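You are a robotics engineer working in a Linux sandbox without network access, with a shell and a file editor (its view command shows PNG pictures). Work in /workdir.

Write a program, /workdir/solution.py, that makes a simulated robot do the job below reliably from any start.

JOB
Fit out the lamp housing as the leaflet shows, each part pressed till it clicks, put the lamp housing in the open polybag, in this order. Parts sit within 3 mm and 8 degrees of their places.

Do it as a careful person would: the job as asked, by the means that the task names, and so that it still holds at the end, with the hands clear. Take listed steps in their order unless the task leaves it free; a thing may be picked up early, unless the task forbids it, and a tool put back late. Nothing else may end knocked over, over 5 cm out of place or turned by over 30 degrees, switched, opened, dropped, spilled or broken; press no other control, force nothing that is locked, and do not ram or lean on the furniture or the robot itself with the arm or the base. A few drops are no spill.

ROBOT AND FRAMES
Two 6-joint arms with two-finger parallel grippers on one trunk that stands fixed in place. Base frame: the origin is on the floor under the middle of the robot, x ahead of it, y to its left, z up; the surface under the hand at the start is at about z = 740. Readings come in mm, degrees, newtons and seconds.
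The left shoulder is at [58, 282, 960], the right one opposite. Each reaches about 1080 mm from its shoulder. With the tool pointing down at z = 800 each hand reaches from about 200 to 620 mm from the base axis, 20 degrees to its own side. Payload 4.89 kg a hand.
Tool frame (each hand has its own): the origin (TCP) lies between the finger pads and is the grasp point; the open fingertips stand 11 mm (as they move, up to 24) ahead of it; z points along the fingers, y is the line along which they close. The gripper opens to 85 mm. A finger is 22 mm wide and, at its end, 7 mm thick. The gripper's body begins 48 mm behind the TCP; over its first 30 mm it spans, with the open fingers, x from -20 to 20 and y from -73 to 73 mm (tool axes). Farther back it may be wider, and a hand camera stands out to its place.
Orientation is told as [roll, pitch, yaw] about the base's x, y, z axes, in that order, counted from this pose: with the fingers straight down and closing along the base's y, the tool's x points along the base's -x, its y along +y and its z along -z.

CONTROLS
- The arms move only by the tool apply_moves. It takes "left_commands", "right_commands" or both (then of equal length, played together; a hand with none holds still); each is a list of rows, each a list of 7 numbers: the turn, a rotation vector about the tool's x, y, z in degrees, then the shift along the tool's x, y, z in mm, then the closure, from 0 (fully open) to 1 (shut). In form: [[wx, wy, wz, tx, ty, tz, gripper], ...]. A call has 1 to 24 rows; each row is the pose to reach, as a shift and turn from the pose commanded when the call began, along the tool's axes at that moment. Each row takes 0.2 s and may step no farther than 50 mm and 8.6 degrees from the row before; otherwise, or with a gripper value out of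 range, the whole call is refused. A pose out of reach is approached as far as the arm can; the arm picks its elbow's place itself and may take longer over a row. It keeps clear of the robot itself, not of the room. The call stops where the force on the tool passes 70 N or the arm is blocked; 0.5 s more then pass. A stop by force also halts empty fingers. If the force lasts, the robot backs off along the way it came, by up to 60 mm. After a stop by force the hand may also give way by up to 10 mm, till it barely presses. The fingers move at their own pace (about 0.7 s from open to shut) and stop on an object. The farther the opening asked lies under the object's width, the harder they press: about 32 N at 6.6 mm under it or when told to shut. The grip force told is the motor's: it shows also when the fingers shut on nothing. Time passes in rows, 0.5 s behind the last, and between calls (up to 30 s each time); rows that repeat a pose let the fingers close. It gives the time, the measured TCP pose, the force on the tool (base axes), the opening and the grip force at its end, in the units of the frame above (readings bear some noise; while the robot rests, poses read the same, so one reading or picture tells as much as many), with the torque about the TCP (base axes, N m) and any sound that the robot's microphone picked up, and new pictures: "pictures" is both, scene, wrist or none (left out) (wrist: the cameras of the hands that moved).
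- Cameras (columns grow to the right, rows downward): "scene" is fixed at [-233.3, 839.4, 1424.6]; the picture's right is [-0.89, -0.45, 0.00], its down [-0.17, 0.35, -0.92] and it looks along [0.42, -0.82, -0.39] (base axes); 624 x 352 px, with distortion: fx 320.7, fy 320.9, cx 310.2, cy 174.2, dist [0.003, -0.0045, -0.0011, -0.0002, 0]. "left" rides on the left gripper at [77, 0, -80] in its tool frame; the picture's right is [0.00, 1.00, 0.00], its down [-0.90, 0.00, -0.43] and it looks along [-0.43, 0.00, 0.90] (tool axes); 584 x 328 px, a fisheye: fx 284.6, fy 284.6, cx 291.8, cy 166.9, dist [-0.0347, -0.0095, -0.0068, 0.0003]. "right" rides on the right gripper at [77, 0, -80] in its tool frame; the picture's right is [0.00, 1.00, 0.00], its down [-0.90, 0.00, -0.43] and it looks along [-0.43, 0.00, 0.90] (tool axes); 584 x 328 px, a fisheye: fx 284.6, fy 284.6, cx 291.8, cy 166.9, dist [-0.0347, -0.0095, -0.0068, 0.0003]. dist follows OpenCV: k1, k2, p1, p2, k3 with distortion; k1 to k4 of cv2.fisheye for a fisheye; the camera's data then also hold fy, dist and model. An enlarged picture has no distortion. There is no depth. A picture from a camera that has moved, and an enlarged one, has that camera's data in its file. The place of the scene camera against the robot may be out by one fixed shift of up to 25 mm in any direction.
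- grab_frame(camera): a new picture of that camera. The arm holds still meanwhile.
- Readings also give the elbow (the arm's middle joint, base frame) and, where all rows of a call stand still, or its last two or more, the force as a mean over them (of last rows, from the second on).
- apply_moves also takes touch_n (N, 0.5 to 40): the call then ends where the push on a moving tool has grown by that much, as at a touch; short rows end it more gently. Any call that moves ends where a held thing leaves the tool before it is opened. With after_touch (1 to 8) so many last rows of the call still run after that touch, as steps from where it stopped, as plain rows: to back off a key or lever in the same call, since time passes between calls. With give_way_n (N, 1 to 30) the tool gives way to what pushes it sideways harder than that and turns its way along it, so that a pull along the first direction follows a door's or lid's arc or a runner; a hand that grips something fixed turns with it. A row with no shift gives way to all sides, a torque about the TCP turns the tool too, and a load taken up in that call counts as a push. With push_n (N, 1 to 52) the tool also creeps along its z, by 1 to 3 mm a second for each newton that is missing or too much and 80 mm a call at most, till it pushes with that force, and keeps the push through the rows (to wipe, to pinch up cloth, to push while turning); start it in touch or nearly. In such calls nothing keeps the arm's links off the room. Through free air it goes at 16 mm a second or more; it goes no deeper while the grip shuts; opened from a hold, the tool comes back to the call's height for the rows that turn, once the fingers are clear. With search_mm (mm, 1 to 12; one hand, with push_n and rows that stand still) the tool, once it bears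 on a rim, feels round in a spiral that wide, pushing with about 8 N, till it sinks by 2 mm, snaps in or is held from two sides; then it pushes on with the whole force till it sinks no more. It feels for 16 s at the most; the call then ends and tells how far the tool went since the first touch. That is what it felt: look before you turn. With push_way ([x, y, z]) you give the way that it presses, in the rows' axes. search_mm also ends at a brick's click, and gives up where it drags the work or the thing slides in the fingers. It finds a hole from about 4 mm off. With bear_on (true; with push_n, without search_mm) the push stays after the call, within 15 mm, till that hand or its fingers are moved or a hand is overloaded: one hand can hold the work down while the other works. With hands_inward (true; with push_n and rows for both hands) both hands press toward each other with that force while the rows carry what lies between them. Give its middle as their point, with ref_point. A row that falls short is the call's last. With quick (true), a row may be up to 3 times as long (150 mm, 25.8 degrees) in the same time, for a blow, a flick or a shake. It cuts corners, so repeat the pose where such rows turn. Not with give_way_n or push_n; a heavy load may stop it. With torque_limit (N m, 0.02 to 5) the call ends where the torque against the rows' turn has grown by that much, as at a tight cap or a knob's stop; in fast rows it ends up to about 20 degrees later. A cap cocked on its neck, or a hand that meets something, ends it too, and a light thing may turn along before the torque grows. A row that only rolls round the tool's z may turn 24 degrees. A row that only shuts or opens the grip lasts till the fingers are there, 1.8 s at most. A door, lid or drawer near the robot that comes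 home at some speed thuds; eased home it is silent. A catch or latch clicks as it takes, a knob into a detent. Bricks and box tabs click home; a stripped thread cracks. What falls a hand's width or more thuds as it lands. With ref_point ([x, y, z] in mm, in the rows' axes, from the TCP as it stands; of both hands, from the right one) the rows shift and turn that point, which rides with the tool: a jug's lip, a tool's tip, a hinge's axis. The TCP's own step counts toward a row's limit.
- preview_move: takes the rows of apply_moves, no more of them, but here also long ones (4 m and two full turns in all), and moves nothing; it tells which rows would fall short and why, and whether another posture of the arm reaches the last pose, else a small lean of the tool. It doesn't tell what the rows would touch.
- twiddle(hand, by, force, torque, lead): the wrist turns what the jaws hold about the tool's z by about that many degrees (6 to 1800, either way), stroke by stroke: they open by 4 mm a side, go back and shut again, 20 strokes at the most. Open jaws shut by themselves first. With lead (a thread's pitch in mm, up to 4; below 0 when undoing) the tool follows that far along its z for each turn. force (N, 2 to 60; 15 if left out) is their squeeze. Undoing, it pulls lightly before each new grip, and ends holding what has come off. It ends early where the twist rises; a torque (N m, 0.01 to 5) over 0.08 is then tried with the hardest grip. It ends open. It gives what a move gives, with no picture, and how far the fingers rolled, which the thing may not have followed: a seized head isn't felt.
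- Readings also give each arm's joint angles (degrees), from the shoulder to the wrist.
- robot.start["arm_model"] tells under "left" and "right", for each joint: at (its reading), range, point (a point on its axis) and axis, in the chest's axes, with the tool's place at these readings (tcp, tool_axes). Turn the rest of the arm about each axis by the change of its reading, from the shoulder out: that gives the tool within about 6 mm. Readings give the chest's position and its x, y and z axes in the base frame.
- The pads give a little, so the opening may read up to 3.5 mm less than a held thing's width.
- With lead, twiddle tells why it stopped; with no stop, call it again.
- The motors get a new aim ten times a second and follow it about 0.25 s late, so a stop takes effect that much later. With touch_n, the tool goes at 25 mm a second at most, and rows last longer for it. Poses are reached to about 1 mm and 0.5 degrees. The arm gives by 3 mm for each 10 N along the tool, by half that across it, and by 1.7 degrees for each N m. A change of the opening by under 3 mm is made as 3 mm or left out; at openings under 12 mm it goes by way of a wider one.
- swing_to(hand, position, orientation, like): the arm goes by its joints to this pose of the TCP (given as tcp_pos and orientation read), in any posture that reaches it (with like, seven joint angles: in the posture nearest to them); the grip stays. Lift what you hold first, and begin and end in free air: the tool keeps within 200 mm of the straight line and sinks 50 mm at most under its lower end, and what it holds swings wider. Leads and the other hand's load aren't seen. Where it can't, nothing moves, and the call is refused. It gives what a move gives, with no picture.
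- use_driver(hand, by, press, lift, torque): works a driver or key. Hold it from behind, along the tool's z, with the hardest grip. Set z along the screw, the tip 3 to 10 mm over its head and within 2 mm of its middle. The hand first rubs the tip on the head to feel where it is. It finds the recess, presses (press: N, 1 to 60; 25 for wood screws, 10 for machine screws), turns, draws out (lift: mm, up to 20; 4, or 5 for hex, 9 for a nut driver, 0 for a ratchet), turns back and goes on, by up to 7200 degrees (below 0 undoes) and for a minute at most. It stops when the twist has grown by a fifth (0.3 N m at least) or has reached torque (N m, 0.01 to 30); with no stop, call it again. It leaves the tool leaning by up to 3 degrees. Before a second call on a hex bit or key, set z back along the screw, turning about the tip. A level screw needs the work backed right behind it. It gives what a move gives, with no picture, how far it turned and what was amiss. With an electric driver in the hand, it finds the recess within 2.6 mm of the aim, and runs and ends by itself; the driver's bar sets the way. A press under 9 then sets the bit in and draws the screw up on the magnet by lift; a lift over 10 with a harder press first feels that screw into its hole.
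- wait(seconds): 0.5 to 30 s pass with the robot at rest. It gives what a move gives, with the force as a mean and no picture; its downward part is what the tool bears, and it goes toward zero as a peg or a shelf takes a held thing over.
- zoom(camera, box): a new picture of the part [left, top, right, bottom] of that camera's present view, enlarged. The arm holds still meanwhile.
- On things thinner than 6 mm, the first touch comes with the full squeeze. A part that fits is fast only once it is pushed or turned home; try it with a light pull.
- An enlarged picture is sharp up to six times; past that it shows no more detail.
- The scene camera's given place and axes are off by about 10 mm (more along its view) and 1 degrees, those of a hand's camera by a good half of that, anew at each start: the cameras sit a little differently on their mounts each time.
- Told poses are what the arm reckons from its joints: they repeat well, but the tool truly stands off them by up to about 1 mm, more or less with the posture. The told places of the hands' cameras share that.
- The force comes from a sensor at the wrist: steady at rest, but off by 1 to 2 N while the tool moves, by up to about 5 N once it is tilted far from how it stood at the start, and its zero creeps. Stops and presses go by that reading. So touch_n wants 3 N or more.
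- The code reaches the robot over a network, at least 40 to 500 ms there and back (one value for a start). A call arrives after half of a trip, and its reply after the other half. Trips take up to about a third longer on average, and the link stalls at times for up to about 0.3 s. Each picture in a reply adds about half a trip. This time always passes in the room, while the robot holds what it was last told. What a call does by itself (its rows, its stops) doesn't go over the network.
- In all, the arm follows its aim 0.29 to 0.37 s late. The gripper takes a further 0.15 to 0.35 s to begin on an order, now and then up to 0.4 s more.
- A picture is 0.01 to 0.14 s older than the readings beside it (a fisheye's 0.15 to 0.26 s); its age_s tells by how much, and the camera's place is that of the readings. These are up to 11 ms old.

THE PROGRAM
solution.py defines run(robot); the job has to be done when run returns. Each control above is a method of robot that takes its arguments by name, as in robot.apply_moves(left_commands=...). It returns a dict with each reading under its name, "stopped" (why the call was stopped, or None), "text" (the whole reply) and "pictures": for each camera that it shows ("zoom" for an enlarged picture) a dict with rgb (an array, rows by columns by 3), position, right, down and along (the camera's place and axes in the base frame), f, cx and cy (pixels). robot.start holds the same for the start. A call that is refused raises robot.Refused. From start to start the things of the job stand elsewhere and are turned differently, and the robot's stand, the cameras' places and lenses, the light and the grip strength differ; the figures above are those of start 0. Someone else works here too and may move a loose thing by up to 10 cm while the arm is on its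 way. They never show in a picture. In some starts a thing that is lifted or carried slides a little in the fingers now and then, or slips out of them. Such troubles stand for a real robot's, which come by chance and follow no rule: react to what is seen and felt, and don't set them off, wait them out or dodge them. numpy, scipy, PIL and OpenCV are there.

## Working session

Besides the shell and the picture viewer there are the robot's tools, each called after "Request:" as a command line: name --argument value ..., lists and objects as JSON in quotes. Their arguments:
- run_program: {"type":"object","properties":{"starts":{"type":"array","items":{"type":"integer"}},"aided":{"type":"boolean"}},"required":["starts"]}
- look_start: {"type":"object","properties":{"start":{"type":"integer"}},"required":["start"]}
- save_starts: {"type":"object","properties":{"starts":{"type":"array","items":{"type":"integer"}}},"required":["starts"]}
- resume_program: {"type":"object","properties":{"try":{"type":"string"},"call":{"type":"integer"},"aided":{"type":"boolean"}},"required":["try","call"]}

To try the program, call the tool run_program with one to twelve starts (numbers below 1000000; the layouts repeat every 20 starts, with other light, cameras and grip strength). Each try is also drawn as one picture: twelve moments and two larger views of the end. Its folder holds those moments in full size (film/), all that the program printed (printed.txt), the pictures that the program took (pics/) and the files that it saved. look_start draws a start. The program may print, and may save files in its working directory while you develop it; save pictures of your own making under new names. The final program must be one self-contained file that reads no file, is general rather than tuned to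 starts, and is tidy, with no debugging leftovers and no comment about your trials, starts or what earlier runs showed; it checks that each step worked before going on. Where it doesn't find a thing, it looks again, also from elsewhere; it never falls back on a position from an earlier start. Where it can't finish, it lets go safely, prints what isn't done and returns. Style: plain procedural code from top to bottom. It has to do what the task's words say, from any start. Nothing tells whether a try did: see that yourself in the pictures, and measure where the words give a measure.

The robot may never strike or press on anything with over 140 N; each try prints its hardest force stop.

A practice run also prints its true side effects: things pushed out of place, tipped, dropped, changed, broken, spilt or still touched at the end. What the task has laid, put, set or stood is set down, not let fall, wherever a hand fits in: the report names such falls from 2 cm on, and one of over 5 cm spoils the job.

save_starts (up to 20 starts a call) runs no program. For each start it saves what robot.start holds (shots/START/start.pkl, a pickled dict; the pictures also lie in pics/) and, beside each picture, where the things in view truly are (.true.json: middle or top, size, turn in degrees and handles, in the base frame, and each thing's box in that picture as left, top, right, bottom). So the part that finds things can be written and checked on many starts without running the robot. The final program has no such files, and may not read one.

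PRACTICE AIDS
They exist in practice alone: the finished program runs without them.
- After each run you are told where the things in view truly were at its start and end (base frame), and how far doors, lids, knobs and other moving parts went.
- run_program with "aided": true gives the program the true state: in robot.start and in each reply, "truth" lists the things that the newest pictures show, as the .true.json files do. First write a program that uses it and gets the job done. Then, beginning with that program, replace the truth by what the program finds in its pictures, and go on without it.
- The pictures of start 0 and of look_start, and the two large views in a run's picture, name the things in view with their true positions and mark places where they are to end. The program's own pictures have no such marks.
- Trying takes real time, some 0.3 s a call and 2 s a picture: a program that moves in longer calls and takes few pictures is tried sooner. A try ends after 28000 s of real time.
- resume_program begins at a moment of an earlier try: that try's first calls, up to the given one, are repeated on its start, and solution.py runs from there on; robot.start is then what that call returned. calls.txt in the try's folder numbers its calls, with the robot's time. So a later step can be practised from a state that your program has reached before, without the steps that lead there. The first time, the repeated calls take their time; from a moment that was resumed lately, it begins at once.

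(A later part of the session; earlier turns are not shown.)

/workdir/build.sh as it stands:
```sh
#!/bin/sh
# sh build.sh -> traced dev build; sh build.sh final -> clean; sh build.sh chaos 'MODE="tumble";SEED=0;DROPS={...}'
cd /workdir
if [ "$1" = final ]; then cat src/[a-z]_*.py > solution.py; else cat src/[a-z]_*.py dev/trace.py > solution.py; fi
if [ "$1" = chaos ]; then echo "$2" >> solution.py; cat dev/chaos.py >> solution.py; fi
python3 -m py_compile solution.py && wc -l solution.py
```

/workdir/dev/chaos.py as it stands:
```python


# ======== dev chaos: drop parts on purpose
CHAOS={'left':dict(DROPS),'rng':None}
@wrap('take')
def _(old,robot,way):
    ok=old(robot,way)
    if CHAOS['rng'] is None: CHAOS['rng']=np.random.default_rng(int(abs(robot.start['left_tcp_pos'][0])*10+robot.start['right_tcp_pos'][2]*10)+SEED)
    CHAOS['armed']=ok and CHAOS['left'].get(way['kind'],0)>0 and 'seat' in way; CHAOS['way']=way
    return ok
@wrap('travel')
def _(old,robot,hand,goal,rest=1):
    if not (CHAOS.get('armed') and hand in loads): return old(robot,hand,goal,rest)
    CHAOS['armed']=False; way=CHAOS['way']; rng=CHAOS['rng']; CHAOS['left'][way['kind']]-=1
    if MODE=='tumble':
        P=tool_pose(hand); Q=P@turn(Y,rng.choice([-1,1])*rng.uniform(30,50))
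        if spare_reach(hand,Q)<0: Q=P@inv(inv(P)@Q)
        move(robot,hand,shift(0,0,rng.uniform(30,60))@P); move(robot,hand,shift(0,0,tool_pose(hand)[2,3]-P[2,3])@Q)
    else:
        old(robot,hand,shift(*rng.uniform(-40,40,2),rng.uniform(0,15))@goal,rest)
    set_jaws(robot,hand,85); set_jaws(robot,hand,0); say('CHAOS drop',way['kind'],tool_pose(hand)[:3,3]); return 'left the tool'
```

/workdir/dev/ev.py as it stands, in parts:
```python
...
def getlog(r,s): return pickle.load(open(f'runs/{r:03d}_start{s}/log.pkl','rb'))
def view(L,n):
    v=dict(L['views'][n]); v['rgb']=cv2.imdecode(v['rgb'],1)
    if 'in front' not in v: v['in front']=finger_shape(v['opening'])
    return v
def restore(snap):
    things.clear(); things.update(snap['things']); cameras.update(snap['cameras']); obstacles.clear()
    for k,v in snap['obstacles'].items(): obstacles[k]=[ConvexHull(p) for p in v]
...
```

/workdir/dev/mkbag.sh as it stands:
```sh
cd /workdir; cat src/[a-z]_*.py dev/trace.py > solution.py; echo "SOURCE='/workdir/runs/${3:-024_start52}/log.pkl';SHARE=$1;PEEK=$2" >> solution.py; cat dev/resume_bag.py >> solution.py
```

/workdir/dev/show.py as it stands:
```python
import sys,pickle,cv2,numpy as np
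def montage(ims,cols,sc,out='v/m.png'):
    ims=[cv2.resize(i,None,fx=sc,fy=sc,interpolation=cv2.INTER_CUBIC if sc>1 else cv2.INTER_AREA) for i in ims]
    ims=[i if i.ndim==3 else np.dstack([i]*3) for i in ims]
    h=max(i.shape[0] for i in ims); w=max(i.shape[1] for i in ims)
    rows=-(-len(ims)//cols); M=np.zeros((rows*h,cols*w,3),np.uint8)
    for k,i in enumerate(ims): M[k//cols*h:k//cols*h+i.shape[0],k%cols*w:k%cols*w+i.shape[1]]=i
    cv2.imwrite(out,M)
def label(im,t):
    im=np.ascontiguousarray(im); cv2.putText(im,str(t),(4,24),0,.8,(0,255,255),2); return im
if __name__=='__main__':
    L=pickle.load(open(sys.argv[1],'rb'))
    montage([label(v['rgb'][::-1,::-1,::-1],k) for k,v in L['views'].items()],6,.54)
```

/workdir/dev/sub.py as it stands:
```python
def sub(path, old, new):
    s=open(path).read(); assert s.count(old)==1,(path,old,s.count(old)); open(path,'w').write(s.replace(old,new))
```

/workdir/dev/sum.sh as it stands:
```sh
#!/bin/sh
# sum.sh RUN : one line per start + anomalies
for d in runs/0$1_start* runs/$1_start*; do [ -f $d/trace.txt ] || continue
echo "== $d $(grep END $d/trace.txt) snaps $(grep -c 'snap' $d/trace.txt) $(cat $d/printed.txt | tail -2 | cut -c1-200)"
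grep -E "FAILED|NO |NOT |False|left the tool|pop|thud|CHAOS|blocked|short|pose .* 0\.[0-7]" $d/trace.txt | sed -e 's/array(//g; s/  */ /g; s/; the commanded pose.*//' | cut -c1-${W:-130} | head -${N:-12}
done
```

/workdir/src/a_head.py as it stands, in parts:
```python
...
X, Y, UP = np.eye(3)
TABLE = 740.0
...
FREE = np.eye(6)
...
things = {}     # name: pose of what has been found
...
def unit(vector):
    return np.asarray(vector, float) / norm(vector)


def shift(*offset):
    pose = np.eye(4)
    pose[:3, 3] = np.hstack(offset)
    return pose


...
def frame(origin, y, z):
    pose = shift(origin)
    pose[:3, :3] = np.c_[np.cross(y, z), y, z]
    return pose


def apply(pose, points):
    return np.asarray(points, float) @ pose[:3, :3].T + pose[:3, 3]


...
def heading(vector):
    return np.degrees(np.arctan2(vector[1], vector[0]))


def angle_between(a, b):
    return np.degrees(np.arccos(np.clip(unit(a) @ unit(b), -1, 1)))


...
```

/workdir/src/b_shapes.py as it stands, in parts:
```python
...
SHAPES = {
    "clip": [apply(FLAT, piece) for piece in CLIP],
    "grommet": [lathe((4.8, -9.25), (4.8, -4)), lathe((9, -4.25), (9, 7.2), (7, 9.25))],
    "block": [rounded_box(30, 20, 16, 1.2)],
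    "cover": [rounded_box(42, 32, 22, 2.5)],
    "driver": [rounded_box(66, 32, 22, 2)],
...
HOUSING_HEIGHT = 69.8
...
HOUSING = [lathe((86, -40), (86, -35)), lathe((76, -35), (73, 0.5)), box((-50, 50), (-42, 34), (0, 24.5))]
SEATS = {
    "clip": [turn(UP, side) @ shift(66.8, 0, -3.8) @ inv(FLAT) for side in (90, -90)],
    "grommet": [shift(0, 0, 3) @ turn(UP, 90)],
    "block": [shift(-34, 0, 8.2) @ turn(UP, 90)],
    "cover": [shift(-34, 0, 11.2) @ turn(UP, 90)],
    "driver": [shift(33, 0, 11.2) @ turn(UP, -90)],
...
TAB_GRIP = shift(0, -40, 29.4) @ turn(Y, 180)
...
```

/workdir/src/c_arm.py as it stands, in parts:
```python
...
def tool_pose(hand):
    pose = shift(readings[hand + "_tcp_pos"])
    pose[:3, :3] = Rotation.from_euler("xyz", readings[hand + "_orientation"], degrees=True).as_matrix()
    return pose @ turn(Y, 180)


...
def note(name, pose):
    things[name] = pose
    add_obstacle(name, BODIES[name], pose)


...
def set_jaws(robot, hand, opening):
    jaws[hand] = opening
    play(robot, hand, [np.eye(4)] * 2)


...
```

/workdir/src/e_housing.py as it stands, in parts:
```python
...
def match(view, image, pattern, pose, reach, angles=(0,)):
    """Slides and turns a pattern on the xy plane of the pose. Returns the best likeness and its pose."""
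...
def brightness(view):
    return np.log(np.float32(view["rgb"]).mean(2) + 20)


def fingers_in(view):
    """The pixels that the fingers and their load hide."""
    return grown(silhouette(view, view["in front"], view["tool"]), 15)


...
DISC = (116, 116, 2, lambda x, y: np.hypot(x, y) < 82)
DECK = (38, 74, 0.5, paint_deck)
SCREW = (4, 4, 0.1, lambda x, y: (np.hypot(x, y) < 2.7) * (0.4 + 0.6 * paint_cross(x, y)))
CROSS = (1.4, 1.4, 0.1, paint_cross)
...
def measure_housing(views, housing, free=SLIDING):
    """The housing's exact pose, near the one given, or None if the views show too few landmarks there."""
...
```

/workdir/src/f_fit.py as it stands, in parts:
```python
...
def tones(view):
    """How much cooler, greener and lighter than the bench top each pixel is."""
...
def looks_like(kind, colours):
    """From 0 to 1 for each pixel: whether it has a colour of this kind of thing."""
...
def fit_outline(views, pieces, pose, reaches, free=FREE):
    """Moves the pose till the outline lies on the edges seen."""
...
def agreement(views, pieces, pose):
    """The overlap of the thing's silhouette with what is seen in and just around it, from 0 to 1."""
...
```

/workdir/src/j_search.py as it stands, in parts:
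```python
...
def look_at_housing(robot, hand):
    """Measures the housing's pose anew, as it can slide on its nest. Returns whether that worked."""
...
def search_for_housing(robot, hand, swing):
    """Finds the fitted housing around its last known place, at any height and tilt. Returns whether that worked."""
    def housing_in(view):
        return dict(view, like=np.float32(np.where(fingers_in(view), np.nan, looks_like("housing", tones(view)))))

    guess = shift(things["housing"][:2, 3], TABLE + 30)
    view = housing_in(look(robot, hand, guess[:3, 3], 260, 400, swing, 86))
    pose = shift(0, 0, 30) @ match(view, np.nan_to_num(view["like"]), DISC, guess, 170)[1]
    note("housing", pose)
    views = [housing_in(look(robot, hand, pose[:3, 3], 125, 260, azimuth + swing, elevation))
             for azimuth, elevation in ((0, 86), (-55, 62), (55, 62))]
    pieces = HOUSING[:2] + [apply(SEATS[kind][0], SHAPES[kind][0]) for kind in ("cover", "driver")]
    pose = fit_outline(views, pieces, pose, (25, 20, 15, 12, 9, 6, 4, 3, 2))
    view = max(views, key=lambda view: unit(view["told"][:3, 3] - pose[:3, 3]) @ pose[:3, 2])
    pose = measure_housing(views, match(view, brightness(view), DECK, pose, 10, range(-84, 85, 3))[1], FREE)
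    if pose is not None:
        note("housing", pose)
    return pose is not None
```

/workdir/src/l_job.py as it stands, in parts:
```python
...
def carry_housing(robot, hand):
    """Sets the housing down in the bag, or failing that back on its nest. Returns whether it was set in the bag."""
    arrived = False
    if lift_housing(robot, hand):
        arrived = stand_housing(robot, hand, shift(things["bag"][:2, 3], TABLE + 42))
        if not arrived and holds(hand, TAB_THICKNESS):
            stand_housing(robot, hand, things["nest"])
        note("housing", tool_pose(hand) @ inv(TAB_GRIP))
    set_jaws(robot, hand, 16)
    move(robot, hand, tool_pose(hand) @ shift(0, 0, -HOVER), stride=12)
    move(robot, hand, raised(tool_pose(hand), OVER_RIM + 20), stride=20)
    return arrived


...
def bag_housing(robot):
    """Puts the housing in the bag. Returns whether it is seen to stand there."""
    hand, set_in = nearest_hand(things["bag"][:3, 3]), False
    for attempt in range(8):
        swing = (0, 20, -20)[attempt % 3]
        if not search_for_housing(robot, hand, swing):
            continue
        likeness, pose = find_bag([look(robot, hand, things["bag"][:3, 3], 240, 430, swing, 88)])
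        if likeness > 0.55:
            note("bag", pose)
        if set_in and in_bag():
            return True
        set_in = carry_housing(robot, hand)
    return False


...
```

View /workdir/v/m.png

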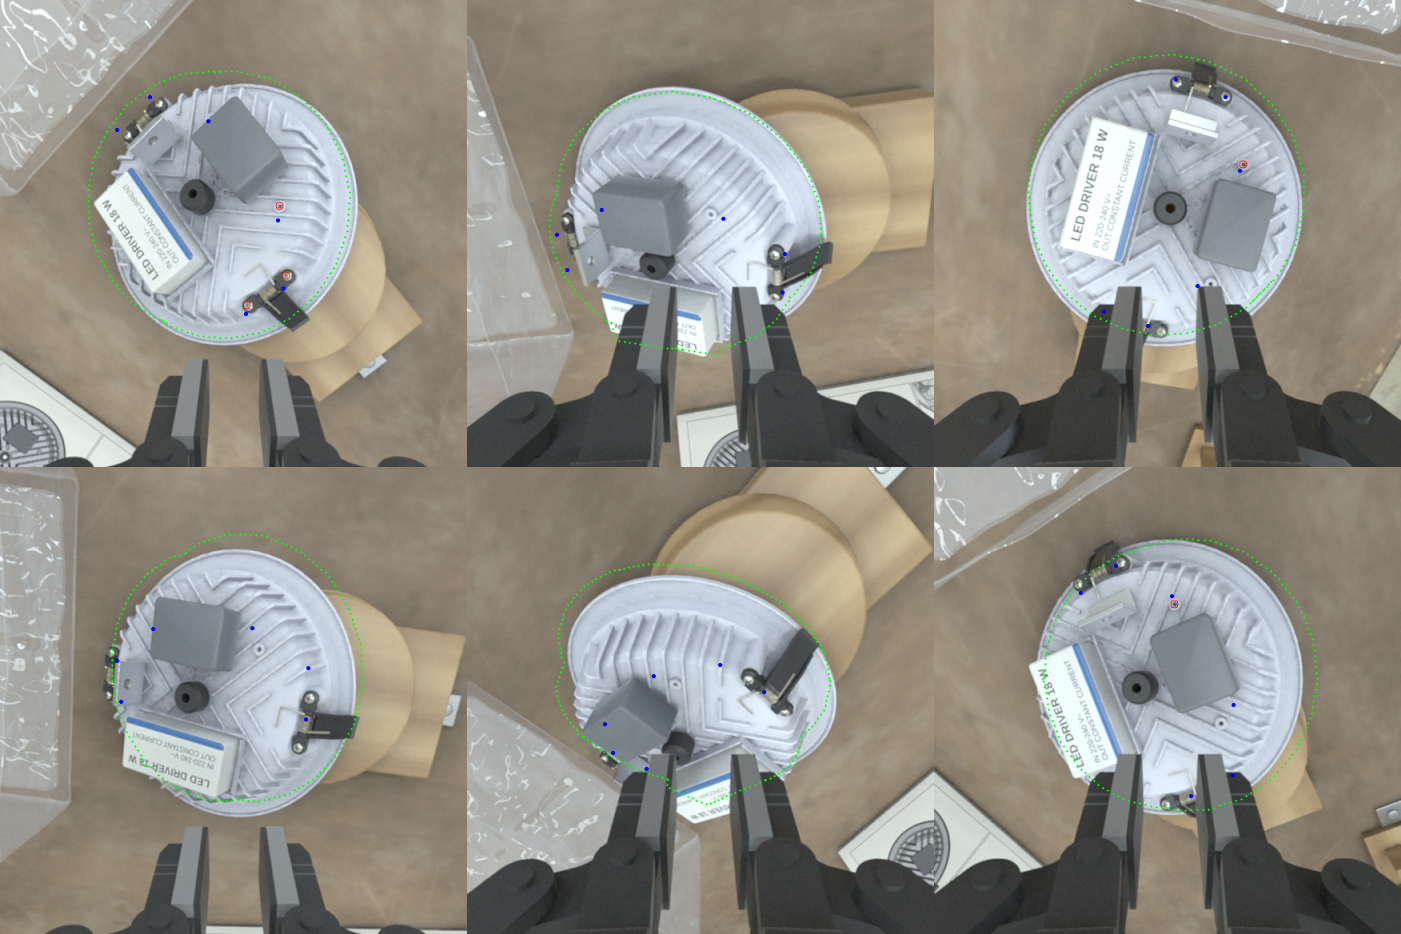

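```bash
cd /workdir && cat > dev/t24.py <<'E'
import sys
args=sys.argv[1:]; sys.argv=sys.argv[:1]
exec(open('dev/ev.py').read().split('def crop')[0])
for a in args:
    r,s,n=map(int,a.split(':')); L=getlog(r,s); restore(L['snap'])
    def housing_in(view): return dict(view, like=np.float32(np.where(fingers_in(view), np.nan, looks_like("housing", tones(view)))))
    if n<0: n=len(L['views'])-3; v0=housing_in(view(L,n)); n-=1
    else: v0=housing_in(view(L,n))
    views=[housing_in(view(L,n+k)) for k in (1,2,3)]
    T=[t for t in v0['truth'] if 'housing' in t['name']][0]; print(a,T['centre'],T['tilt'],T['yaw']+90)
    tell=lambda s,P: print('  ',s,apply(P,[0,0,-7.8]).round(1),'tilt %.1f yaw %.0f'%(angle_between(P[:3,2],UP),heading(P[:3,0])))
    pose=shift(0,0,30)@match(v0,np.nan_to_num(v0['like']),DISC,shift(v0['told'][:2,3],TABLE+30),200)[1]
    pieces = HOUSING[:2] + [apply(SEATS[kind][0], SHAPES[kind][0]) for kind in ("cover", "driver")]
    t0=time.time()
    pose = fit_outline(views, pieces, pose, np.geomspace(25,2,40),FREE[:5]); tell('outline',pose)
    v = max(views, key=lambda view: unit(view["told"][:3, 3] - pose[:3, 3]) @ pose[:3, 2])
    lk,pose=match(v, brightness(v), DECK, pose, 6, range(-84, 85, 3)); tell('deck %.2f'%lk,pose)
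    P=measure_housing(views,pose,FREE)
    if P is not None: tell('marks %.0fs'%(time.time()-t0),P)
E
python3 dev/t24.py 31:52:0 31:52:5 31:52:9 31:52:13 27:52:-1 28:52:-1 29:52:-1 30:52:-1
```

```text
31:52:0 [564.0, 53.0, 802.0] 0 0.0
   outline [561.9  52.2 802.9] tilt 1.9 yaw 0
   deck 0.48 [564.4  52.2 803. ] tilt 1.9 yaw 0
   marks 1s [563.8  52.1 802.2] tilt 1.1 yaw -0
31:52:5 [572.0, -24.0, 805.0] 25 -4.0
   outline [571.  -25.2 806.8] tilt 25.4 yaw 3
   deck 0.47 [574.6 -24.8 806.9] tilt 25.4 yaw -8
31:52:9 [572.0, -24.0, 805.0] 25 -4.0
   outline [572.2 -23.5 797.8] tilt 29.6 yaw 3
   deck 0.35 [566.2 -21.9 799.6] tilt 29.6 yaw 6
31:52:13 [572.0, -24.0, 805.0] 25 -4.0
   outline [570.9 -25.  805.9] tilt 25.4 yaw 4
   deck 0.42 [576.4 -27.  804.7] tilt 25.4 yaw -16
27:52:-1 [564.0, -44.0, 804.0] 24 2.0
   outline [563.5 -45.3 804.8] tilt 24.3 yaw 2
   deck 0.45 [564.  -45.3 804.8] tilt 24.3 yaw 2
28:52:-1 [559.0, -130.0, 790.0] 9 1.0
   outline [ 558.8 -130.9  788. ] tilt 12.4 yaw 0
   deck 0.45 [ 557.8 -130.5  788.1] tilt 12.4 yaw 3
   marks 1s [ 559.  -130.3  791.2] tilt 8.7 yaw 1
29:52:-1 [564.0, -171.0, 774.0] 1 -1.0
   outline [ 562.7 -171.7  774.9] tilt 1.6 yaw -0
   deck 0.44 [ 565.7 -171.8  774.9] tilt 1.6 yaw -3
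30:52:-1 [563.0, 22.0, 817.0] 12 -6.0
   outline [561.7  20.7 818.2] tilt 12.2 yaw 0
   deck 0.44 [562.8  22.1 818.5] tilt 12.2 yaw -5
   marks 1s [562.4  21.4 817.5] tilt 11.7 yaw -6
```

```bash
cd /workdir && python3 - <<'E'
s=open('dev/t24.py').read()
s=s[:s.index("    lk,pose=match(v, bright")]+'''    STRIPE=(28,34,0.5,lambda x,y:(abs(x-21)<2)&(abs(y)<28))
    lk,top=match(v,tones(v)[...,0].copy(),STRIPE,pose@shift(0,0,22.2),6,range(0,360,2)); print('     stripe off',(inv(pose)@top)[:2,3].round(1))
    pose=fit_outline(views,pieces,top@shift(0,0,-22.2),np.geomspace(6,2,10),FREE[:5]); tell('stripe %.2f agree %.3f'%(lk,agreement(views,pieces,pose)),pose)
    P=measure_housing(views,pose,FREE)
    if P is not None: tell('marks %.0fs'%(time.time()-t0),P)
'''
open('dev/t24.py','w').write(s)
E
python3 dev/t24.py 31:52:0 31:52:5 31:52:9 31:52:13 27:52:-1 28:52:-1 29:52:-1 30:52:-1 | grep -v outline
```

```text
31:52:0 [564.0, 53.0, 802.0] 0 0.0
     stripe off [ 0.5 -4.5]
   stripe 0.89 agree 0.931 [561.8  52.  802.8] tilt 1.9 yaw 0
   marks 1s [563.8  52.1 802.2] tilt 1.1 yaw -0
31:52:5 [572.0, -24.0, 805.0] 25 -4.0
     stripe off [-1.4 -3.9]
   stripe 0.83 agree 0.916 [571.1 -25.1 806.5] tilt 25.3 yaw -2
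   marks 1s [571.9 -24.4 805.2] tilt 25.5 yaw -2
31:52:9 [572.0, -24.0, 805.0] 25 -4.0
     stripe off [-2.1 -2.9]
   stripe 0.91 agree 0.953 [572.3 -23.4 797.3] tilt 29.9 yaw 1
   marks 1s [571.6 -24.  804.4] tilt 25.8 yaw -2
31:52:13 [572.0, -24.0, 805.0] 25 -4.0
     stripe off [-1.4 -3.9]
   stripe 0.86 agree 0.910 [571.  -24.9 805.5] tilt 25.6 yaw -2
   marks 1s [571.5 -23.6 803.7] tilt 26.7 yaw -2
27:52:-1 [564.0, -44.0, 804.0] 24 2.0
     stripe off [-1.5 -4.5]
   stripe 0.89 agree 0.941 [563.6 -45.3 804.7] tilt 24.3 yaw 2
28:52:-1 [559.0, -130.0, 790.0] 9 1.0
     stripe off [-1.9 -1.6]
   stripe 0.89 agree 0.924 [ 558.9 -131.2  786.7] tilt 13.2 yaw 2
   marks 1s [ 559.  -130.3  791.3] tilt 8.5 yaw 1
29:52:-1 [564.0, -171.0, 774.0] 1 -1.0
     stripe off [-1.9  4.1]
   stripe 0.90 agree 0.901 [ 562.9 -171.6  774.8] tilt 1.5 yaw -2
30:52:-1 [563.0, 22.0, 817.0] 12 -6.0
     stripe off [-1.   5.1]
   stripe 0.89 agree 0.929 [562.   21.  817.8] tilt 11.9 yaw -5
   marks 1s [562.4  21.4 817.6] tilt 11.6 yaw -6
```

```bash
cd /workdir && python3 - <<'E'
import sys; sys.path.insert(0,'dev')
from sub import sub
sub('src/e_housing.py','''SCREW = (''','''STRIPE = (28, 36, 0.5, lambda x, y: (abs(x - 20) < 2) & (abs(y) < 30))  # on top of the fitted driver
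SCREW = (''')
sub('src/j_search.py','''    guess = shift(things["housing"][:2, 3], TABLE + 30)
''','''    set_jaws(robot, hand, 85)
    guess = shift(things["housing"][:2, 3], TABLE + 30)
''')
sub('src/j_search.py','''    pose = fit_outline(views, pieces, pose, (25, 20, 15, 12, 9, 6, 4, 3, 2))
    view = max(views, key=lambda view: unit(view["told"][:3, 3] - pose[:3, 3]) @ pose[:3, 2])
    pose = measure_housing(views, match(view, brightness(view), DECK, pose, 10, range(-84, 85, 3))[1], FREE)
''','''    pose = fit_outline(views, pieces, pose, np.geomspace(25, 2, 40), FREE[:5])
    view = max(views, key=lambda view: unit(view["told"][:3, 3] - pose[:3, 3]) @ pose[:3, 2])
    stripe = match(view, tones(view)[..., 0].copy(), STRIPE, pose @ shift(0, 0, 22), 6, range(0, 360, 2))[1]
    pose = measure_housing(views, frame(pose[:3, 3], stripe[:3, 1], stripe[:3, 2]), FREE)
''')
sub('src/l_job.py','''        note("housing", tool_pose(hand) @ inv(TAB_GRIP))
''','''        left_at = tool_pose(hand) @ inv(TAB_GRIP)
        note("housing", shift(left_at[:2, 3], min(left_at[2, 3], TABLE + HOUSING_HEIGHT)))
''')
sub('src/l_job.py','''        if not search_for_housing(robot, hand, swing):
            continue
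''','''        if not look_at_housing(robot, hand) and not search_for_housing(robot, hand, swing):
            continue
''')
E
sh dev/mkbag.sh 0.3 0
```

```text
(no output)
```

Request:
resume_program --try "024_start52" --call 307 --aided true

```text
start 52: the program ran to its end; ended at 686 s after 53 calls; force stops 0; side effects: none; picture: runs/032_start52/film.png
truly, at the start (base frame, mm): spring clip middle [716.0, 443.0, 747.0], turned -87.0 degrees; spring clip middle [374.0, 306.0, 747.0], turned 178.0 degrees; cable grommet middle [554.0, 214.0, 749.0], turned 139.0 degrees; terminal block middle [636.0, 207.0, 748.0], turned 136.0 degrees; terminal cover middle [617.0, 313.0, 751.0], turned -146.0 degrees; lamp driver middle [558.0, 463.0, 751.0], turned 95.0 degrees; lamp housing middle [562.0, 50.0, 802.0], turned -90.0 degrees; open polybag middle [562.0, -240.0, 779.0]; leaflet middle [852.0, 165.0, 873.0], turned -84.0 degrees
truly, at the end (base frame, mm): spring clip middle [568.0, -174.0, 765.0], turned 89.0 degrees; spring clip middle [567.0, -328.0, 765.0], turned -90.0 degrees; cable grommet middle [567.0, -251.0, 783.0], turned -135.0 degrees; terminal cover middle [533.0, -250.0, 792.0], turned -90.0 degrees; lamp driver middle [600.0, -251.0, 792.0], turned -90.0 degrees; lamp housing middle [567.0, -251.0, 772.0], turned -90.0 degrees; open polybag middle [564.0, -246.0, 778.0]
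```

```bash
cd /workdir && cut -c1-170 runs/032_start52/trace.txt; cat runs/032_start52/printed.txt | tail; sh dev/mkbag.sh 0.55 0
```

```text
 586.1 housing True [-0.  -0.7] 0.1 views [0, 1]
 589.4 bag 0.85 [ 566.1 -238.7] -1 view 2
 607.7    ! right [563.4 -75.6 942. ] F [0.2, -0.3, -0.2] o 20.0 ['heard: thud']
 609.5 CHAOS drop housing [563.4 -75.6 942. ]
 614.1 CARRY FAILED
 624.0 housing False [0. 0.] 0.0 views [3, 4, 5, 6]
 640.5 search housing True [573.2 -54.7 802.3] tilt 23.9 yaw 2.4 views 7
 645.4 bag 0.84 [ 565.4 -250.2] 1 view 11
 678.0    lower [ 0.  -0.3 -2.5] F [-0.6, -0.3, -1.9] touch
 683.6 carried
 683.6 housing True [ 1.6 -0.4] -0.2 views [12]
 685.9 bag 0.68 [ 561.1 -242.8] -1 view 13
 685.9 bagged True
```

Request:
resume_program --try "024_start52" --call 307 --aided true

```text
start 52: the program ran to its end; ended at 712 s after 69 calls; force stops 0; side effects: none; picture: runs/033_start52/film.png
truly, at the start (base frame, mm): spring clip middle [716.0, 443.0, 747.0], turned -87.0 degrees; spring clip middle [374.0, 306.0, 747.0], turned 178.0 degrees; cable grommet middle [554.0, 214.0, 749.0], turned 139.0 degrees; terminal block middle [636.0, 207.0, 748.0], turned 136.0 degrees; terminal cover middle [617.0, 313.0, 751.0], turned -146.0 degrees; lamp driver middle [558.0, 463.0, 751.0], turned 95.0 degrees; lamp housing middle [562.0, 50.0, 802.0], turned -90.0 degrees; open polybag middle [562.0, -240.0, 779.0]; leaflet middle [852.0, 165.0, 873.0], turned -84.0 degrees
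truly, at the end (base frame, mm): spring clip middle [560.0, -195.0, 765.0], turned 89.0 degrees; spring clip middle [561.0, -349.0, 765.0], turned -90.0 degrees; cable grommet middle [560.0, -272.0, 783.0], turned -135.0 degrees; terminal cover middle [526.0, -272.0, 792.0], turned -90.0 degrees; lamp driver middle [593.0, -272.0, 792.0], turned -90.0 degrees; lamp housing middle [560.0, -272.0, 772.0], turned -90.0 degrees; open polybag middle [559.0, -261.0, 776.0]
```

```bash
cd /workdir && cut -c1-170 runs/033_start52/trace.txt; cat runs/033_start52/printed.txt | tail
```

```text
 586.2 housing True [ 0.3 -0.6] 0.0 views [0, 1]
 589.5 bag 0.85 [ 566.3 -238.2] -1 view 2
 610.7 CHAOS drop housing [ 565.3 -148.4  940.9]
 615.3 CARRY FAILED
 624.8 housing False [0. 0.] 0.0 views [3, 4, 5, 6]
 641.4 search housing False [ 559.2 -154.3  792.2] tilt 0.0 yaw 0.0 views 7
 653.4 housing False [0. 0.] 0.0 views [11, 12, 13, 14]
 667.9 search housing True [ 561.2 -153.7  774.7] tilt 3.3 yaw -0.9 views 15
 672.3 bag 0.79 [ 560.4 -272.4] -1 view 19
 703.5    lower [-0.   0.5  1.3] F [0.0, -0.4, -1.7] touch
 709.1 carried
 709.1 housing True [-1.1 -0.8] 0.1 views [20]
 711.4 bag 0.73 [ 552.2 -258.1] -1 view 21
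 711.4 bagged True
```

```bash
cd /workdir && sh build.sh
```

```text
1544 solution.py
```

Request:
run_program --starts '[57,60,61,62,63,64,65,66,67,68,69,70]' --aided true

```text
start 57: the program ran to its end; ended at 808 s after 407 calls; force stops 0; side effects: none; picture: runs/034_start57/film.png
truly, at the start (base frame, mm): spring clip middle [490.0, 112.0, 751.0], turned 126.0 degrees; spring clip middle [759.0, 174.0, 747.0], turned -47.0 degrees; cable grommet middle [452.0, -125.0, 749.0], turned 59.0 degrees; terminal block middle [671.0, 155.0, 748.0], turned -112.0 degrees; terminal cover middle [793.0, 291.0, 751.0], turned 4.0 degrees; lamp driver middle [697.0, 67.0, 751.0], turned -32.0 degrees; lamp housing middle [612.0, -100.0, 802.0], turned -90.0 degrees; open polybag middle [612.0, -390.0, 779.0]
truly, at the end (base frame, mm): spring clip middle [609.0, -310.0, 765.0], turned 92.0 degrees; spring clip middle [609.0, -464.0, 765.0], turned -89.0 degrees; cable grommet middle [609.0, -387.0, 783.0], turned 137.0 degrees; terminal block middle [575.0, -387.0, 789.0], turned -90.0 degrees; terminal cover middle [575.0, -387.0, 792.0], turned 90.0 degrees; lamp driver middle [642.0, -387.0, 792.0], turned -90.0 degrees; lamp housing middle [609.0, -387.0, 772.0], turned -90.0 degrees; open polybag middle [612.0, -390.0, 778.0]

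start 60: the program ran to its end; ended at 751 s after 401 calls; force stops 0; side effects: none; picture: runs/034_start60/film.png
truly, at the start (base frame, mm): spring clip middle [637.0, 334.0, 747.0], turned -128.0 degrees; spring clip middle [560.0, 12.0, 747.0], turned -160.0 degrees; cable grommet middle [842.0, 174.0, 749.0], turned -3.0 degrees; terminal block middle [537.0, 101.0, 748.0], turned 16.0 degrees; terminal cover middle [748.0, 328.0, 751.0], turned 179.0 degrees; lamp driver middle [784.0, 206.0, 751.0], turned -82.0 degrees; lamp housing middle [712.0, 0.0, 802.0], turned -90.0 degrees; open polybag middle [712.0, -290.0, 779.0]
truly, at the end (base frame, mm): spring clip middle [710.0, -364.0, 765.0], turned -90.0 degrees; spring clip middle [710.0, -210.0, 765.0], turned 89.0 degrees; cable grommet middle [710.0, -287.0, 783.0], turned -49.0 degrees; terminal block middle [676.0, -287.0, 789.0], turned 90.0 degrees; terminal cover middle [676.0, -287.0, 792.0], turned -90.0 degrees; lamp driver middle [743.0, -287.0, 792.0], turned -90.0 degrees; lamp housing middle [710.0, -287.0, 772.0], turned -90.0 degrees; open polybag middle [712.0, -290.0, 778.0]

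start 61: the program ran to its end; ended at 918 s after 344 calls; force stops 0; side effects: none; picture: runs/034_start61/film.png
truly, at the start (base frame, mm): spring clip middle [902.0, 322.0, 747.0], turned 16.0 degrees; spring clip middle [632.0, 4.0, 747.0], turned -157.0 degrees; cable grommet middle [867.0, -59.0, 749.0], turned 52.0 degrees; terminal block middle [833.0, 240.0, 748.0], turned 48.0 degrees; terminal cover middle [871.0, 53.0, 751.0], turned -121.0 degrees; lamp driver middle [939.0, 137.0, 751.0], turned 124.0 degrees; lamp housing middle [762.0, -100.0, 802.0], turned -90.0 degrees; open polybag middle [762.0, -390.0, 779.0]
truly, at the end (base frame, mm): spring clip middle [773.0, 80.0, 743.0], turned 119.0 degrees; spring clip middle [763.0, -24.0, 794.0], turned 90.0 degrees; cable grommet middle [867.0, -59.0, 749.0], turned 52.0 degrees; terminal block middle [833.0, 240.0, 748.0], turned 48.0 degrees; terminal cover middle [871.0, 53.0, 751.0], turned -121.0 degrees; lamp driver middle [939.0, 137.0, 751.0], turned 124.0 degrees; lamp housing middle [763.0, -101.0, 802.0], turned -90.0 degrees; open polybag middle [762.0, -390.0, 779.0]
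Not done: fitting the clip, fitting the grommet, fitting the block, fitting the cover, fitting the driver, bagging the housing

start 62: the program ran to its end; ended at 648 s after 329 calls; force stops 0; side effects: none; picture: runs/034_start62/film.png
truly, at the start (base frame, mm): spring clip middle [614.0, 205.0, 747.0], turned -99.0 degrees; spring clip middle [461.0, 227.0, 747.0], turned -113.0 degrees; cable grommet middle [682.0, 386.0, 749.0], turned 147.0 degrees; terminal block middle [479.0, 98.0, 748.0], turned 4.0 degrees; terminal cover middle [573.0, 473.0, 751.0], turned 172.0 degrees; lamp driver middle [689.0, 229.0, 751.0], turned -91.0 degrees; lamp housing middle [612.0, 50.0, 802.0], turned -90.0 degrees; open polybag middle [612.0, -240.0, 779.0]; leaflet middle [886.0, 208.0, 873.0], turned -105.0 degrees
truly, at the end (base frame, mm): spring clip middle [613.0, -315.0, 765.0], turned -89.0 degrees; spring clip middle [613.0, -161.0, 765.0], turned 90.0 degrees; cable grommet middle [613.0, -238.0, 783.0], turned -167.0 degrees; terminal block middle [579.0, -238.0, 789.0], turned 90.0 degrees; terminal cover middle [579.0, -238.0, 792.0], turned -90.0 degrees; lamp driver middle [646.0, -238.0, 792.0], turned -90.0 degrees; lamp housing middle [613.0, -238.0, 772.0], turned -90.0 degrees; open polybag middle [612.0, -240.0, 778.0]

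start 63: the program ran to its end; ended at 679 s after 368 calls; force stops 0; side effects: none; picture: runs/034_start63/film.png
truly, at the start (base frame, mm): spring clip middle [596.0, 356.0, 755.0], turned -171.0 degrees; spring clip middle [746.0, 267.0, 747.0], turned 132.0 degrees; cable grommet middle [574.0, 410.0, 749.0], turned -34.0 degrees; terminal block middle [545.0, 188.0, 748.0], turned 9.0 degrees; terminal cover middle [750.0, 200.0, 751.0], turned 38.0 degrees; lamp driver middle [681.0, 441.0, 751.0], turned 153.0 degrees; lamp housing middle [712.0, 50.0, 802.0], turned -90.0 degrees; open polybag middle [712.0, -240.0, 779.0]
truly, at the end (base frame, mm): spring clip middle [712.0, -316.0, 765.0], turned -89.0 degrees; spring clip middle [712.0, -162.0, 765.0], turned 90.0 degrees; cable grommet middle [712.0, -239.0, 783.0], turned 117.0 degrees; terminal block middle [678.0, -239.0, 789.0], turned 90.0 degrees; terminal cover middle [678.0, -239.0, 792.0], turned 90.0 degrees; lamp driver middle [745.0, -239.0, 792.0], turned -90.0 degrees; lamp housing middle [712.0, -239.0, 772.0], turned -90.0 degrees; open polybag middle [712.0, -240.0, 778.0]

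start 64: the program ran to its end; ended at 760 s after 425 calls; force stops 0; side effects: none; picture: runs/034_start64/film.png
truly, at the start (base frame, mm): spring clip middle [619.0, 307.0, 755.0], turned 153.0 degrees; spring clip middle [699.0, 328.0, 747.0], turned 15.0 degrees; cable grommet middle [893.0, 392.0, 749.0], turned -12.0 degrees; terminal block middle [590.0, 125.0, 748.0], turned -136.0 degrees; terminal cover middle [725.0, 411.0, 751.0], turned -28.0 degrees; lamp driver middle [714.0, 225.0, 751.0], turned 151.0 degrees; lamp housing middle [712.0, 50.0, 802.0], turned -90.0 degrees; open polybag middle [712.0, -240.0, 779.0]
truly, at the end (base frame, mm): spring clip middle [710.0, -315.0, 765.0], turned -90.0 degrees; spring clip middle [710.0, -161.0, 765.0], turned 90.0 degrees; cable grommet middle [710.0, -238.0, 783.0], turned 60.0 degrees; terminal block middle [676.0, -238.0, 789.0], turned -90.0 degrees; terminal cover middle [676.0, -238.0, 792.0], turned -90.0 degrees; lamp driver middle [743.0, -238.0, 792.0], turned -90.0 degrees; lamp housing middle [710.0, -238.0, 772.0], turned -90.0 degrees; open polybag middle [712.0, -240.0, 778.0]

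start 65: the program ran to its end; ended at 593 s after 324 calls; force stops 0; side effects: none; picture: runs/034_start65/film.png
truly, at the start (base frame, mm): spring clip middle [387.0, 367.0, 747.0], turned 2.0 degrees; spring clip middle [793.0, 390.0, 747.0], turned 36.0 degrees; cable grommet middle [658.0, 229.0, 749.0], turned 75.0 degrees; terminal block middle [659.0, 425.0, 748.0], turned 8.0 degrees; terminal cover middle [601.0, 290.0, 751.0], turned -168.0 degrees; lamp driver middle [408.0, 113.0, 751.0], turned -30.0 degrees; lamp housing middle [562.0, 100.0, 802.0], turned -90.0 degrees; open polybag middle [562.0, -190.0, 779.0]; leaflet middle [813.0, 69.0, 873.0], turned -96.0 degrees
truly, at the end (base frame, mm): spring clip middle [560.0, -109.0, 765.0], turned 90.0 degrees; spring clip middle [559.0, -263.0, 765.0], turned -89.0 degrees; cable grommet middle [559.0, -186.0, 783.0], turned 128.0 degrees; terminal block middle [525.0, -186.0, 789.0], turned 90.0 degrees; terminal cover middle [525.0, -186.0, 792.0], turned -90.0 degrees; lamp driver middle [592.0, -186.0, 792.0], turned -91.0 degrees; lamp housing middle [559.0, -186.0, 772.0], turned -90.0 degrees; open polybag middle [562.0, -190.0, 778.0]

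start 66: the program ran to its end; ended at 649 s after 296 calls; force stops 0; side effects: none; picture: runs/034_start66/film.png
truly, at the start (base frame, mm): spring clip middle [876.0, 76.0, 747.0], turned -75.0 degrees; spring clip middle [766.0, 134.0, 747.0], turned -88.0 degrees; cable grommet middle [531.0, 83.0, 749.0], turned -95.0 degrees; terminal block middle [757.0, 91.0, 748.0], turned 8.0 degrees; terminal cover middle [707.0, 327.0, 751.0], turned 157.0 degrees; lamp driver middle [557.0, 6.0, 751.0], turned -55.0 degrees; lamp housing middle [712.0, -50.0, 802.0], turned -90.0 degrees; open polybag middle [712.0, -340.0, 779.0]
truly, at the end (base frame, mm): spring clip middle [706.0, 118.0, 743.0], turned 163.0 degrees; spring clip middle [713.0, 27.0, 794.0], turned 90.0 degrees; cable grommet middle [531.0, 83.0, 749.0], turned -95.0 degrees; terminal block middle [757.0, 91.0, 748.0], turned 8.0 degrees; terminal cover middle [707.0, 327.0, 751.0], turned 157.0 degrees; lamp driver middle [557.0, 6.0, 751.0], turned -55.0 degrees; lamp housing middle [712.0, -50.0, 802.0], turned -90.0 degrees; open polybag middle [712.0, -340.0, 779.0]
Not done: fitting the clip, fitting the grommet, fitting the block, fitting the cover, fitting the driver, bagging the housing

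start 67: the program ran to its end; ended at 730 s after 392 calls; force stops 0; side effects: none; picture: runs/034_start67/film.png
truly, at the start (base frame, mm): spring clip middle [677.0, 437.0, 747.0], turned -104.0 degrees; spring clip middle [781.0, 193.0, 747.0], turned 69.0 degrees; cable grommet middle [769.0, 236.0, 749.0], turned 3.0 degrees; terminal block middle [584.0, 34.0, 748.0], turned -179.0 degrees; terminal cover middle [747.0, 372.0, 751.0], turned 93.0 degrees; lamp driver middle [837.0, 92.0, 751.0], turned 91.0 degrees; lamp housing middle [712.0, 50.0, 802.0], turned -90.0 degrees; open polybag middle [712.0, -240.0, 779.0]
truly, at the end (base frame, mm): spring clip middle [715.0, -314.0, 765.0], turned -89.0 degrees; spring clip middle [715.0, -160.0, 765.0], turned 90.0 degrees; cable grommet middle [715.0, -237.0, 783.0], turned -173.0 degrees; terminal block middle [681.0, -237.0, 789.0], turned -89.0 degrees; terminal cover middle [681.0, -237.0, 792.0], turned 90.0 degrees; lamp driver middle [748.0, -237.0, 792.0], turned -90.0 degrees; lamp housing middle [715.0, -237.0, 772.0], turned -90.0 degrees; open polybag middle [712.0, -240.0, 778.0]

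start 68: the program ran to its end; ended at 812 s after 408 calls; force stops 0; side effects: none; picture: runs/034_start68/film.png
truly, at the start (base frame, mm): spring clip middle [498.0, 319.0, 747.0], turned 147.0 degrees; spring clip middle [669.0, 187.0, 747.0], turned 70.0 degrees; cable grommet middle [582.0, 258.0, 749.0], turned 36.0 degrees; terminal block middle [713.0, 238.0, 748.0], turned -12.0 degrees; terminal cover middle [831.0, 291.0, 751.0], turned 52.0 degrees; lamp driver middle [487.0, 36.0, 751.0], turned 77.0 degrees; lamp housing middle [612.0, -50.0, 802.0], turned -90.0 degrees; open polybag middle [612.0, -340.0, 779.0]
truly, at the end (base frame, mm): spring clip middle [611.0, -413.0, 765.0], turned -91.0 degrees; spring clip middle [612.0, -259.0, 765.0], turned 86.0 degrees; cable grommet middle [611.0, -336.0, 783.0], turned -178.0 degrees; terminal block middle [577.0, -336.0, 789.0], turned 90.0 degrees; terminal cover middle [577.0, -336.0, 792.0], turned 90.0 degrees; lamp driver middle [644.0, -336.0, 792.0], turned -90.0 degrees; lamp housing middle [611.0, -336.0, 772.0], turned -90.0 degrees; open polybag middle [612.0, -340.0, 778.0]

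start 69: the program ran to its end; ended at 787 s after 414 calls; force stops 0; side effects: none; picture: runs/034_start69/film.png
truly, at the start (base frame, mm): spring clip middle [719.0, 360.0, 747.0], turned -45.0 degrees; spring clip middle [614.0, 388.0, 747.0], turned -87.0 degrees; cable grommet middle [842.0, 223.0, 749.0], turned -176.0 degrees; terminal block middle [803.0, 171.0, 748.0], turned -21.0 degrees; terminal cover middle [536.0, 271.0, 751.0], turned -57.0 degrees; lamp driver middle [651.0, 186.0, 751.0], turned 39.0 degrees; lamp housing middle [712.0, 50.0, 802.0], turned -90.0 degrees; open polybag middle [712.0, -240.0, 779.0]
truly, at the end (base frame, mm): spring clip middle [714.0, -160.0, 765.0], turned 90.0 degrees; spring clip middle [714.0, -314.0, 765.0], turned -90.0 degrees; cable grommet middle [714.0, -237.0, 783.0], turned -97.0 degrees; terminal block middle [680.0, -237.0, 789.0], turned -90.0 degrees; terminal cover middle [680.0, -237.0, 792.0], turned -90.0 degrees; lamp driver middle [747.0, -237.0, 792.0], turned -90.0 degrees; lamp housing middle [714.0, -237.0, 772.0], turned -90.0 degrees; open polybag middle [712.0, -240.0, 778.0]

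start 70: the program ran to its end; ended at 724 s after 350 calls; force stops 0; side effects: none; picture: runs/034_start70/film.png
truly, at the start (base frame, mm): spring clip middle [857.0, 65.0, 747.0], turned -165.0 degrees; spring clip middle [572.0, 307.0, 748.0], turned 36.0 degrees; cable grommet middle [773.0, 322.0, 749.0], turned 28.0 degrees; terminal block middle [656.0, 363.0, 748.0], turned -87.0 degrees; terminal cover middle [766.0, 184.0, 751.0], turned -106.0 degrees; lamp driver middle [557.0, 103.0, 751.0], turned 78.0 degrees; lamp housing middle [712.0, 0.0, 802.0], turned -90.0 degrees; open polybag middle [712.0, -290.0, 779.0]
truly, at the end (base frame, mm): spring clip middle [710.0, -362.0, 765.0], turned -90.0 degrees; spring clip middle [711.0, -208.0, 765.0], turned 90.0 degrees; cable grommet middle [710.0, -285.0, 783.0], turned 113.0 degrees; terminal block middle [676.0, -285.0, 789.0], turned -90.0 degrees; terminal cover middle [676.0, -285.0, 792.0], turned -90.0 degrees; lamp driver middle [743.0, -285.0, 792.0], turned -90.0 degrees; lamp housing middle [710.0, -285.0, 772.0], turned -90.0 degrees; open polybag middle [712.0, -290.0, 778.0]
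```

```bash
cd /workdir && sh dev/sum.sh 34; grep -l hardest runs/034*/trace.txt
```

```text
== runs/034_start57  808.0 END cpu 47 calls 407 snaps 6 
 784.1 housing False [0. 0.] 0.0 views [73, 74, 75, 76]
== runs/034_start60  750.8 END cpu 51 calls 401 snaps 6 
 366.6 NOT THERE view 49
 366.6 TAKE FAILED o 27.6 grip N 0.1 missed [0. 0. 0.] call 186
== runs/034_start61  917.3 END cpu 84 calls 344 snaps 1 Not done: fitting the clip, fitting the grommet, fitting the block, fitting the cover, fitting the driver, bagging the housing
 224.7 housing False [0. 0.] -0.0 views [28, 29, 30, 31]
 224.7 SEAT FAILED
 228.8 ! left [771.4 76.9 812.2] F [0.8, -0.9, 0.6] o 0.0 ['stopped in row 10 (left hand): the held thing left the tool
 280.9 TAKE FAILED o 23.9 grip N 0.1 missed [0. 0. 0.] call 108
 497.8 ! left [898.3 302.5 820. ] F [0.5, 0.3, -0.2] o 2.8 ['stopped in row 5 (left hand): the held thing left the tool
 601.3 NO PLAN
 624.0 pose clip left 0.08 ([756.5, 9.6, 743.3]), [-19., -0., -98.]), 0) views [67, 68, 69] call 243
 646.1 NO PLAN
 669.9 NO PLAN
 692.9 pose clip left 0.09 ([751.9, 12.3, 746.9]), [ 0., -100., 0.]), 88) views [79, 80, 81] call 267
 748.9 pose clip right 0.51 ([870.1, -59.5, 759.5]), [-100., -0., 0.]), 96) views [86, 87, 88] call 284
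 812.5 NO VIEWPOINT ('right', [ 833.9, -101.1, 747. ]), 220, 0, 56, True)
== runs/034_start62  648.1 END cpu 40 calls 329 snaps 6 
== runs/034_start63  678.9 END cpu 42 calls 368 snaps 6 
 126.2 ! left [721.2 321.1 779.1] F [-0.6, -0.6, 0.0] o 0.0 ['stopped in row 11 (left hand): the held thing left the tool
 202.3 pose clip left 0.79 ([594.9, 357.1, 754.9]), [ -0., 100., -0.]), -122) views [30, 31, 32] call 105
 441.4 pose cover left 0.31 ([751. , 200.9, 751. ]), [ -0., 0., 100.]), 38) views [53, 54, 55] call 237
== runs/034_start64  760.3 END cpu 43 calls 425 snaps 6 
 624.6 SEAT FAILED
== runs/034_start65  593.3 END cpu 42 calls 324 snaps 6 
== runs/034_start66  648.5 END cpu 84 calls 296 snaps 1 Not done: fitting the clip, fitting the grommet, fitting the block, fitting the cover, fitting the driver, bagging the housing
 240.2 ! left [727.6 164.2 802.2] F [0.5, 0.1, 0.6] o 2.3 ['stopped in row 10 (left hand): the held thing left the tool
 263.3 NO PLAN
 282.2 NO PLAN
 303.0 NO PLAN
 332.5 pose clip left 0.48 ([533.7, 84. , 743.3]), [-19., -0., -98.]), 33) views [48, 49, 50] call 154
 403.1 pose clip left 0.48 ([531.4, 82.4, 743.3]), [-19., 0., -98.]), 81) views [62, 63, 64] call 187
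 424.7 NO PLAN
 450.1 pose clip left 0.53 ([715.2, 334.8, 744.6]), [ 5., -0., -100.]), -24) views [72, 73, 74] call 207
 521.4 pose clip left 0.49 ([531.6, 88.7, 744.6]), [ 5., -0., -100.]), -96) views [86, 87, 88] call 240
 543.5 NO PLAN
 568.3 pose clip left 0.53 ([709. , 337.4, 744.1]), [ 0., -0., 100.]), 156) views [96, 97, 98] call 260
 637.9 pose clip left 0.49 ([531.9, 88.8, 744.6]), [ 5., -0., -100.]), -98) views [110, 111, 112] call 293
== runs/034_start67  730.2 END cpu 46 calls 392 snaps 6 
 121.2 TAKE FAILED o 17.8 grip N 0.0 missed [0. 0. 0.] call 59
 706.9 housing False [0. 0.] 0.0 views [78, 79, 80, 81]
== runs/034_start68  812.4 END cpu 54 calls 408 snaps 6 
 249.1 ! left [587.7 217.7 819.7] F [0.0, -0.2, 0.0] o 4.1 ['stopped in row 11 (left hand): the held thing left the tool
== runs/034_start69  786.7 END cpu 51 calls 414 snaps 6 
 118.7 ! left [720.8 352.8 806.6] F [-0.2, 0.4, -0.5] o 28.8 ['stopped in row 6 (left hand): the held thing left the tool
 627.6 SEAT FAILED
== runs/034_start70  723.6 END cpu 45 calls 350 snaps 6 
 231.7 NOT THERE view 33
 231.7 TAKE FAILED o 49.6 grip N 0.1 missed [0. 0. 0.] call 110
```

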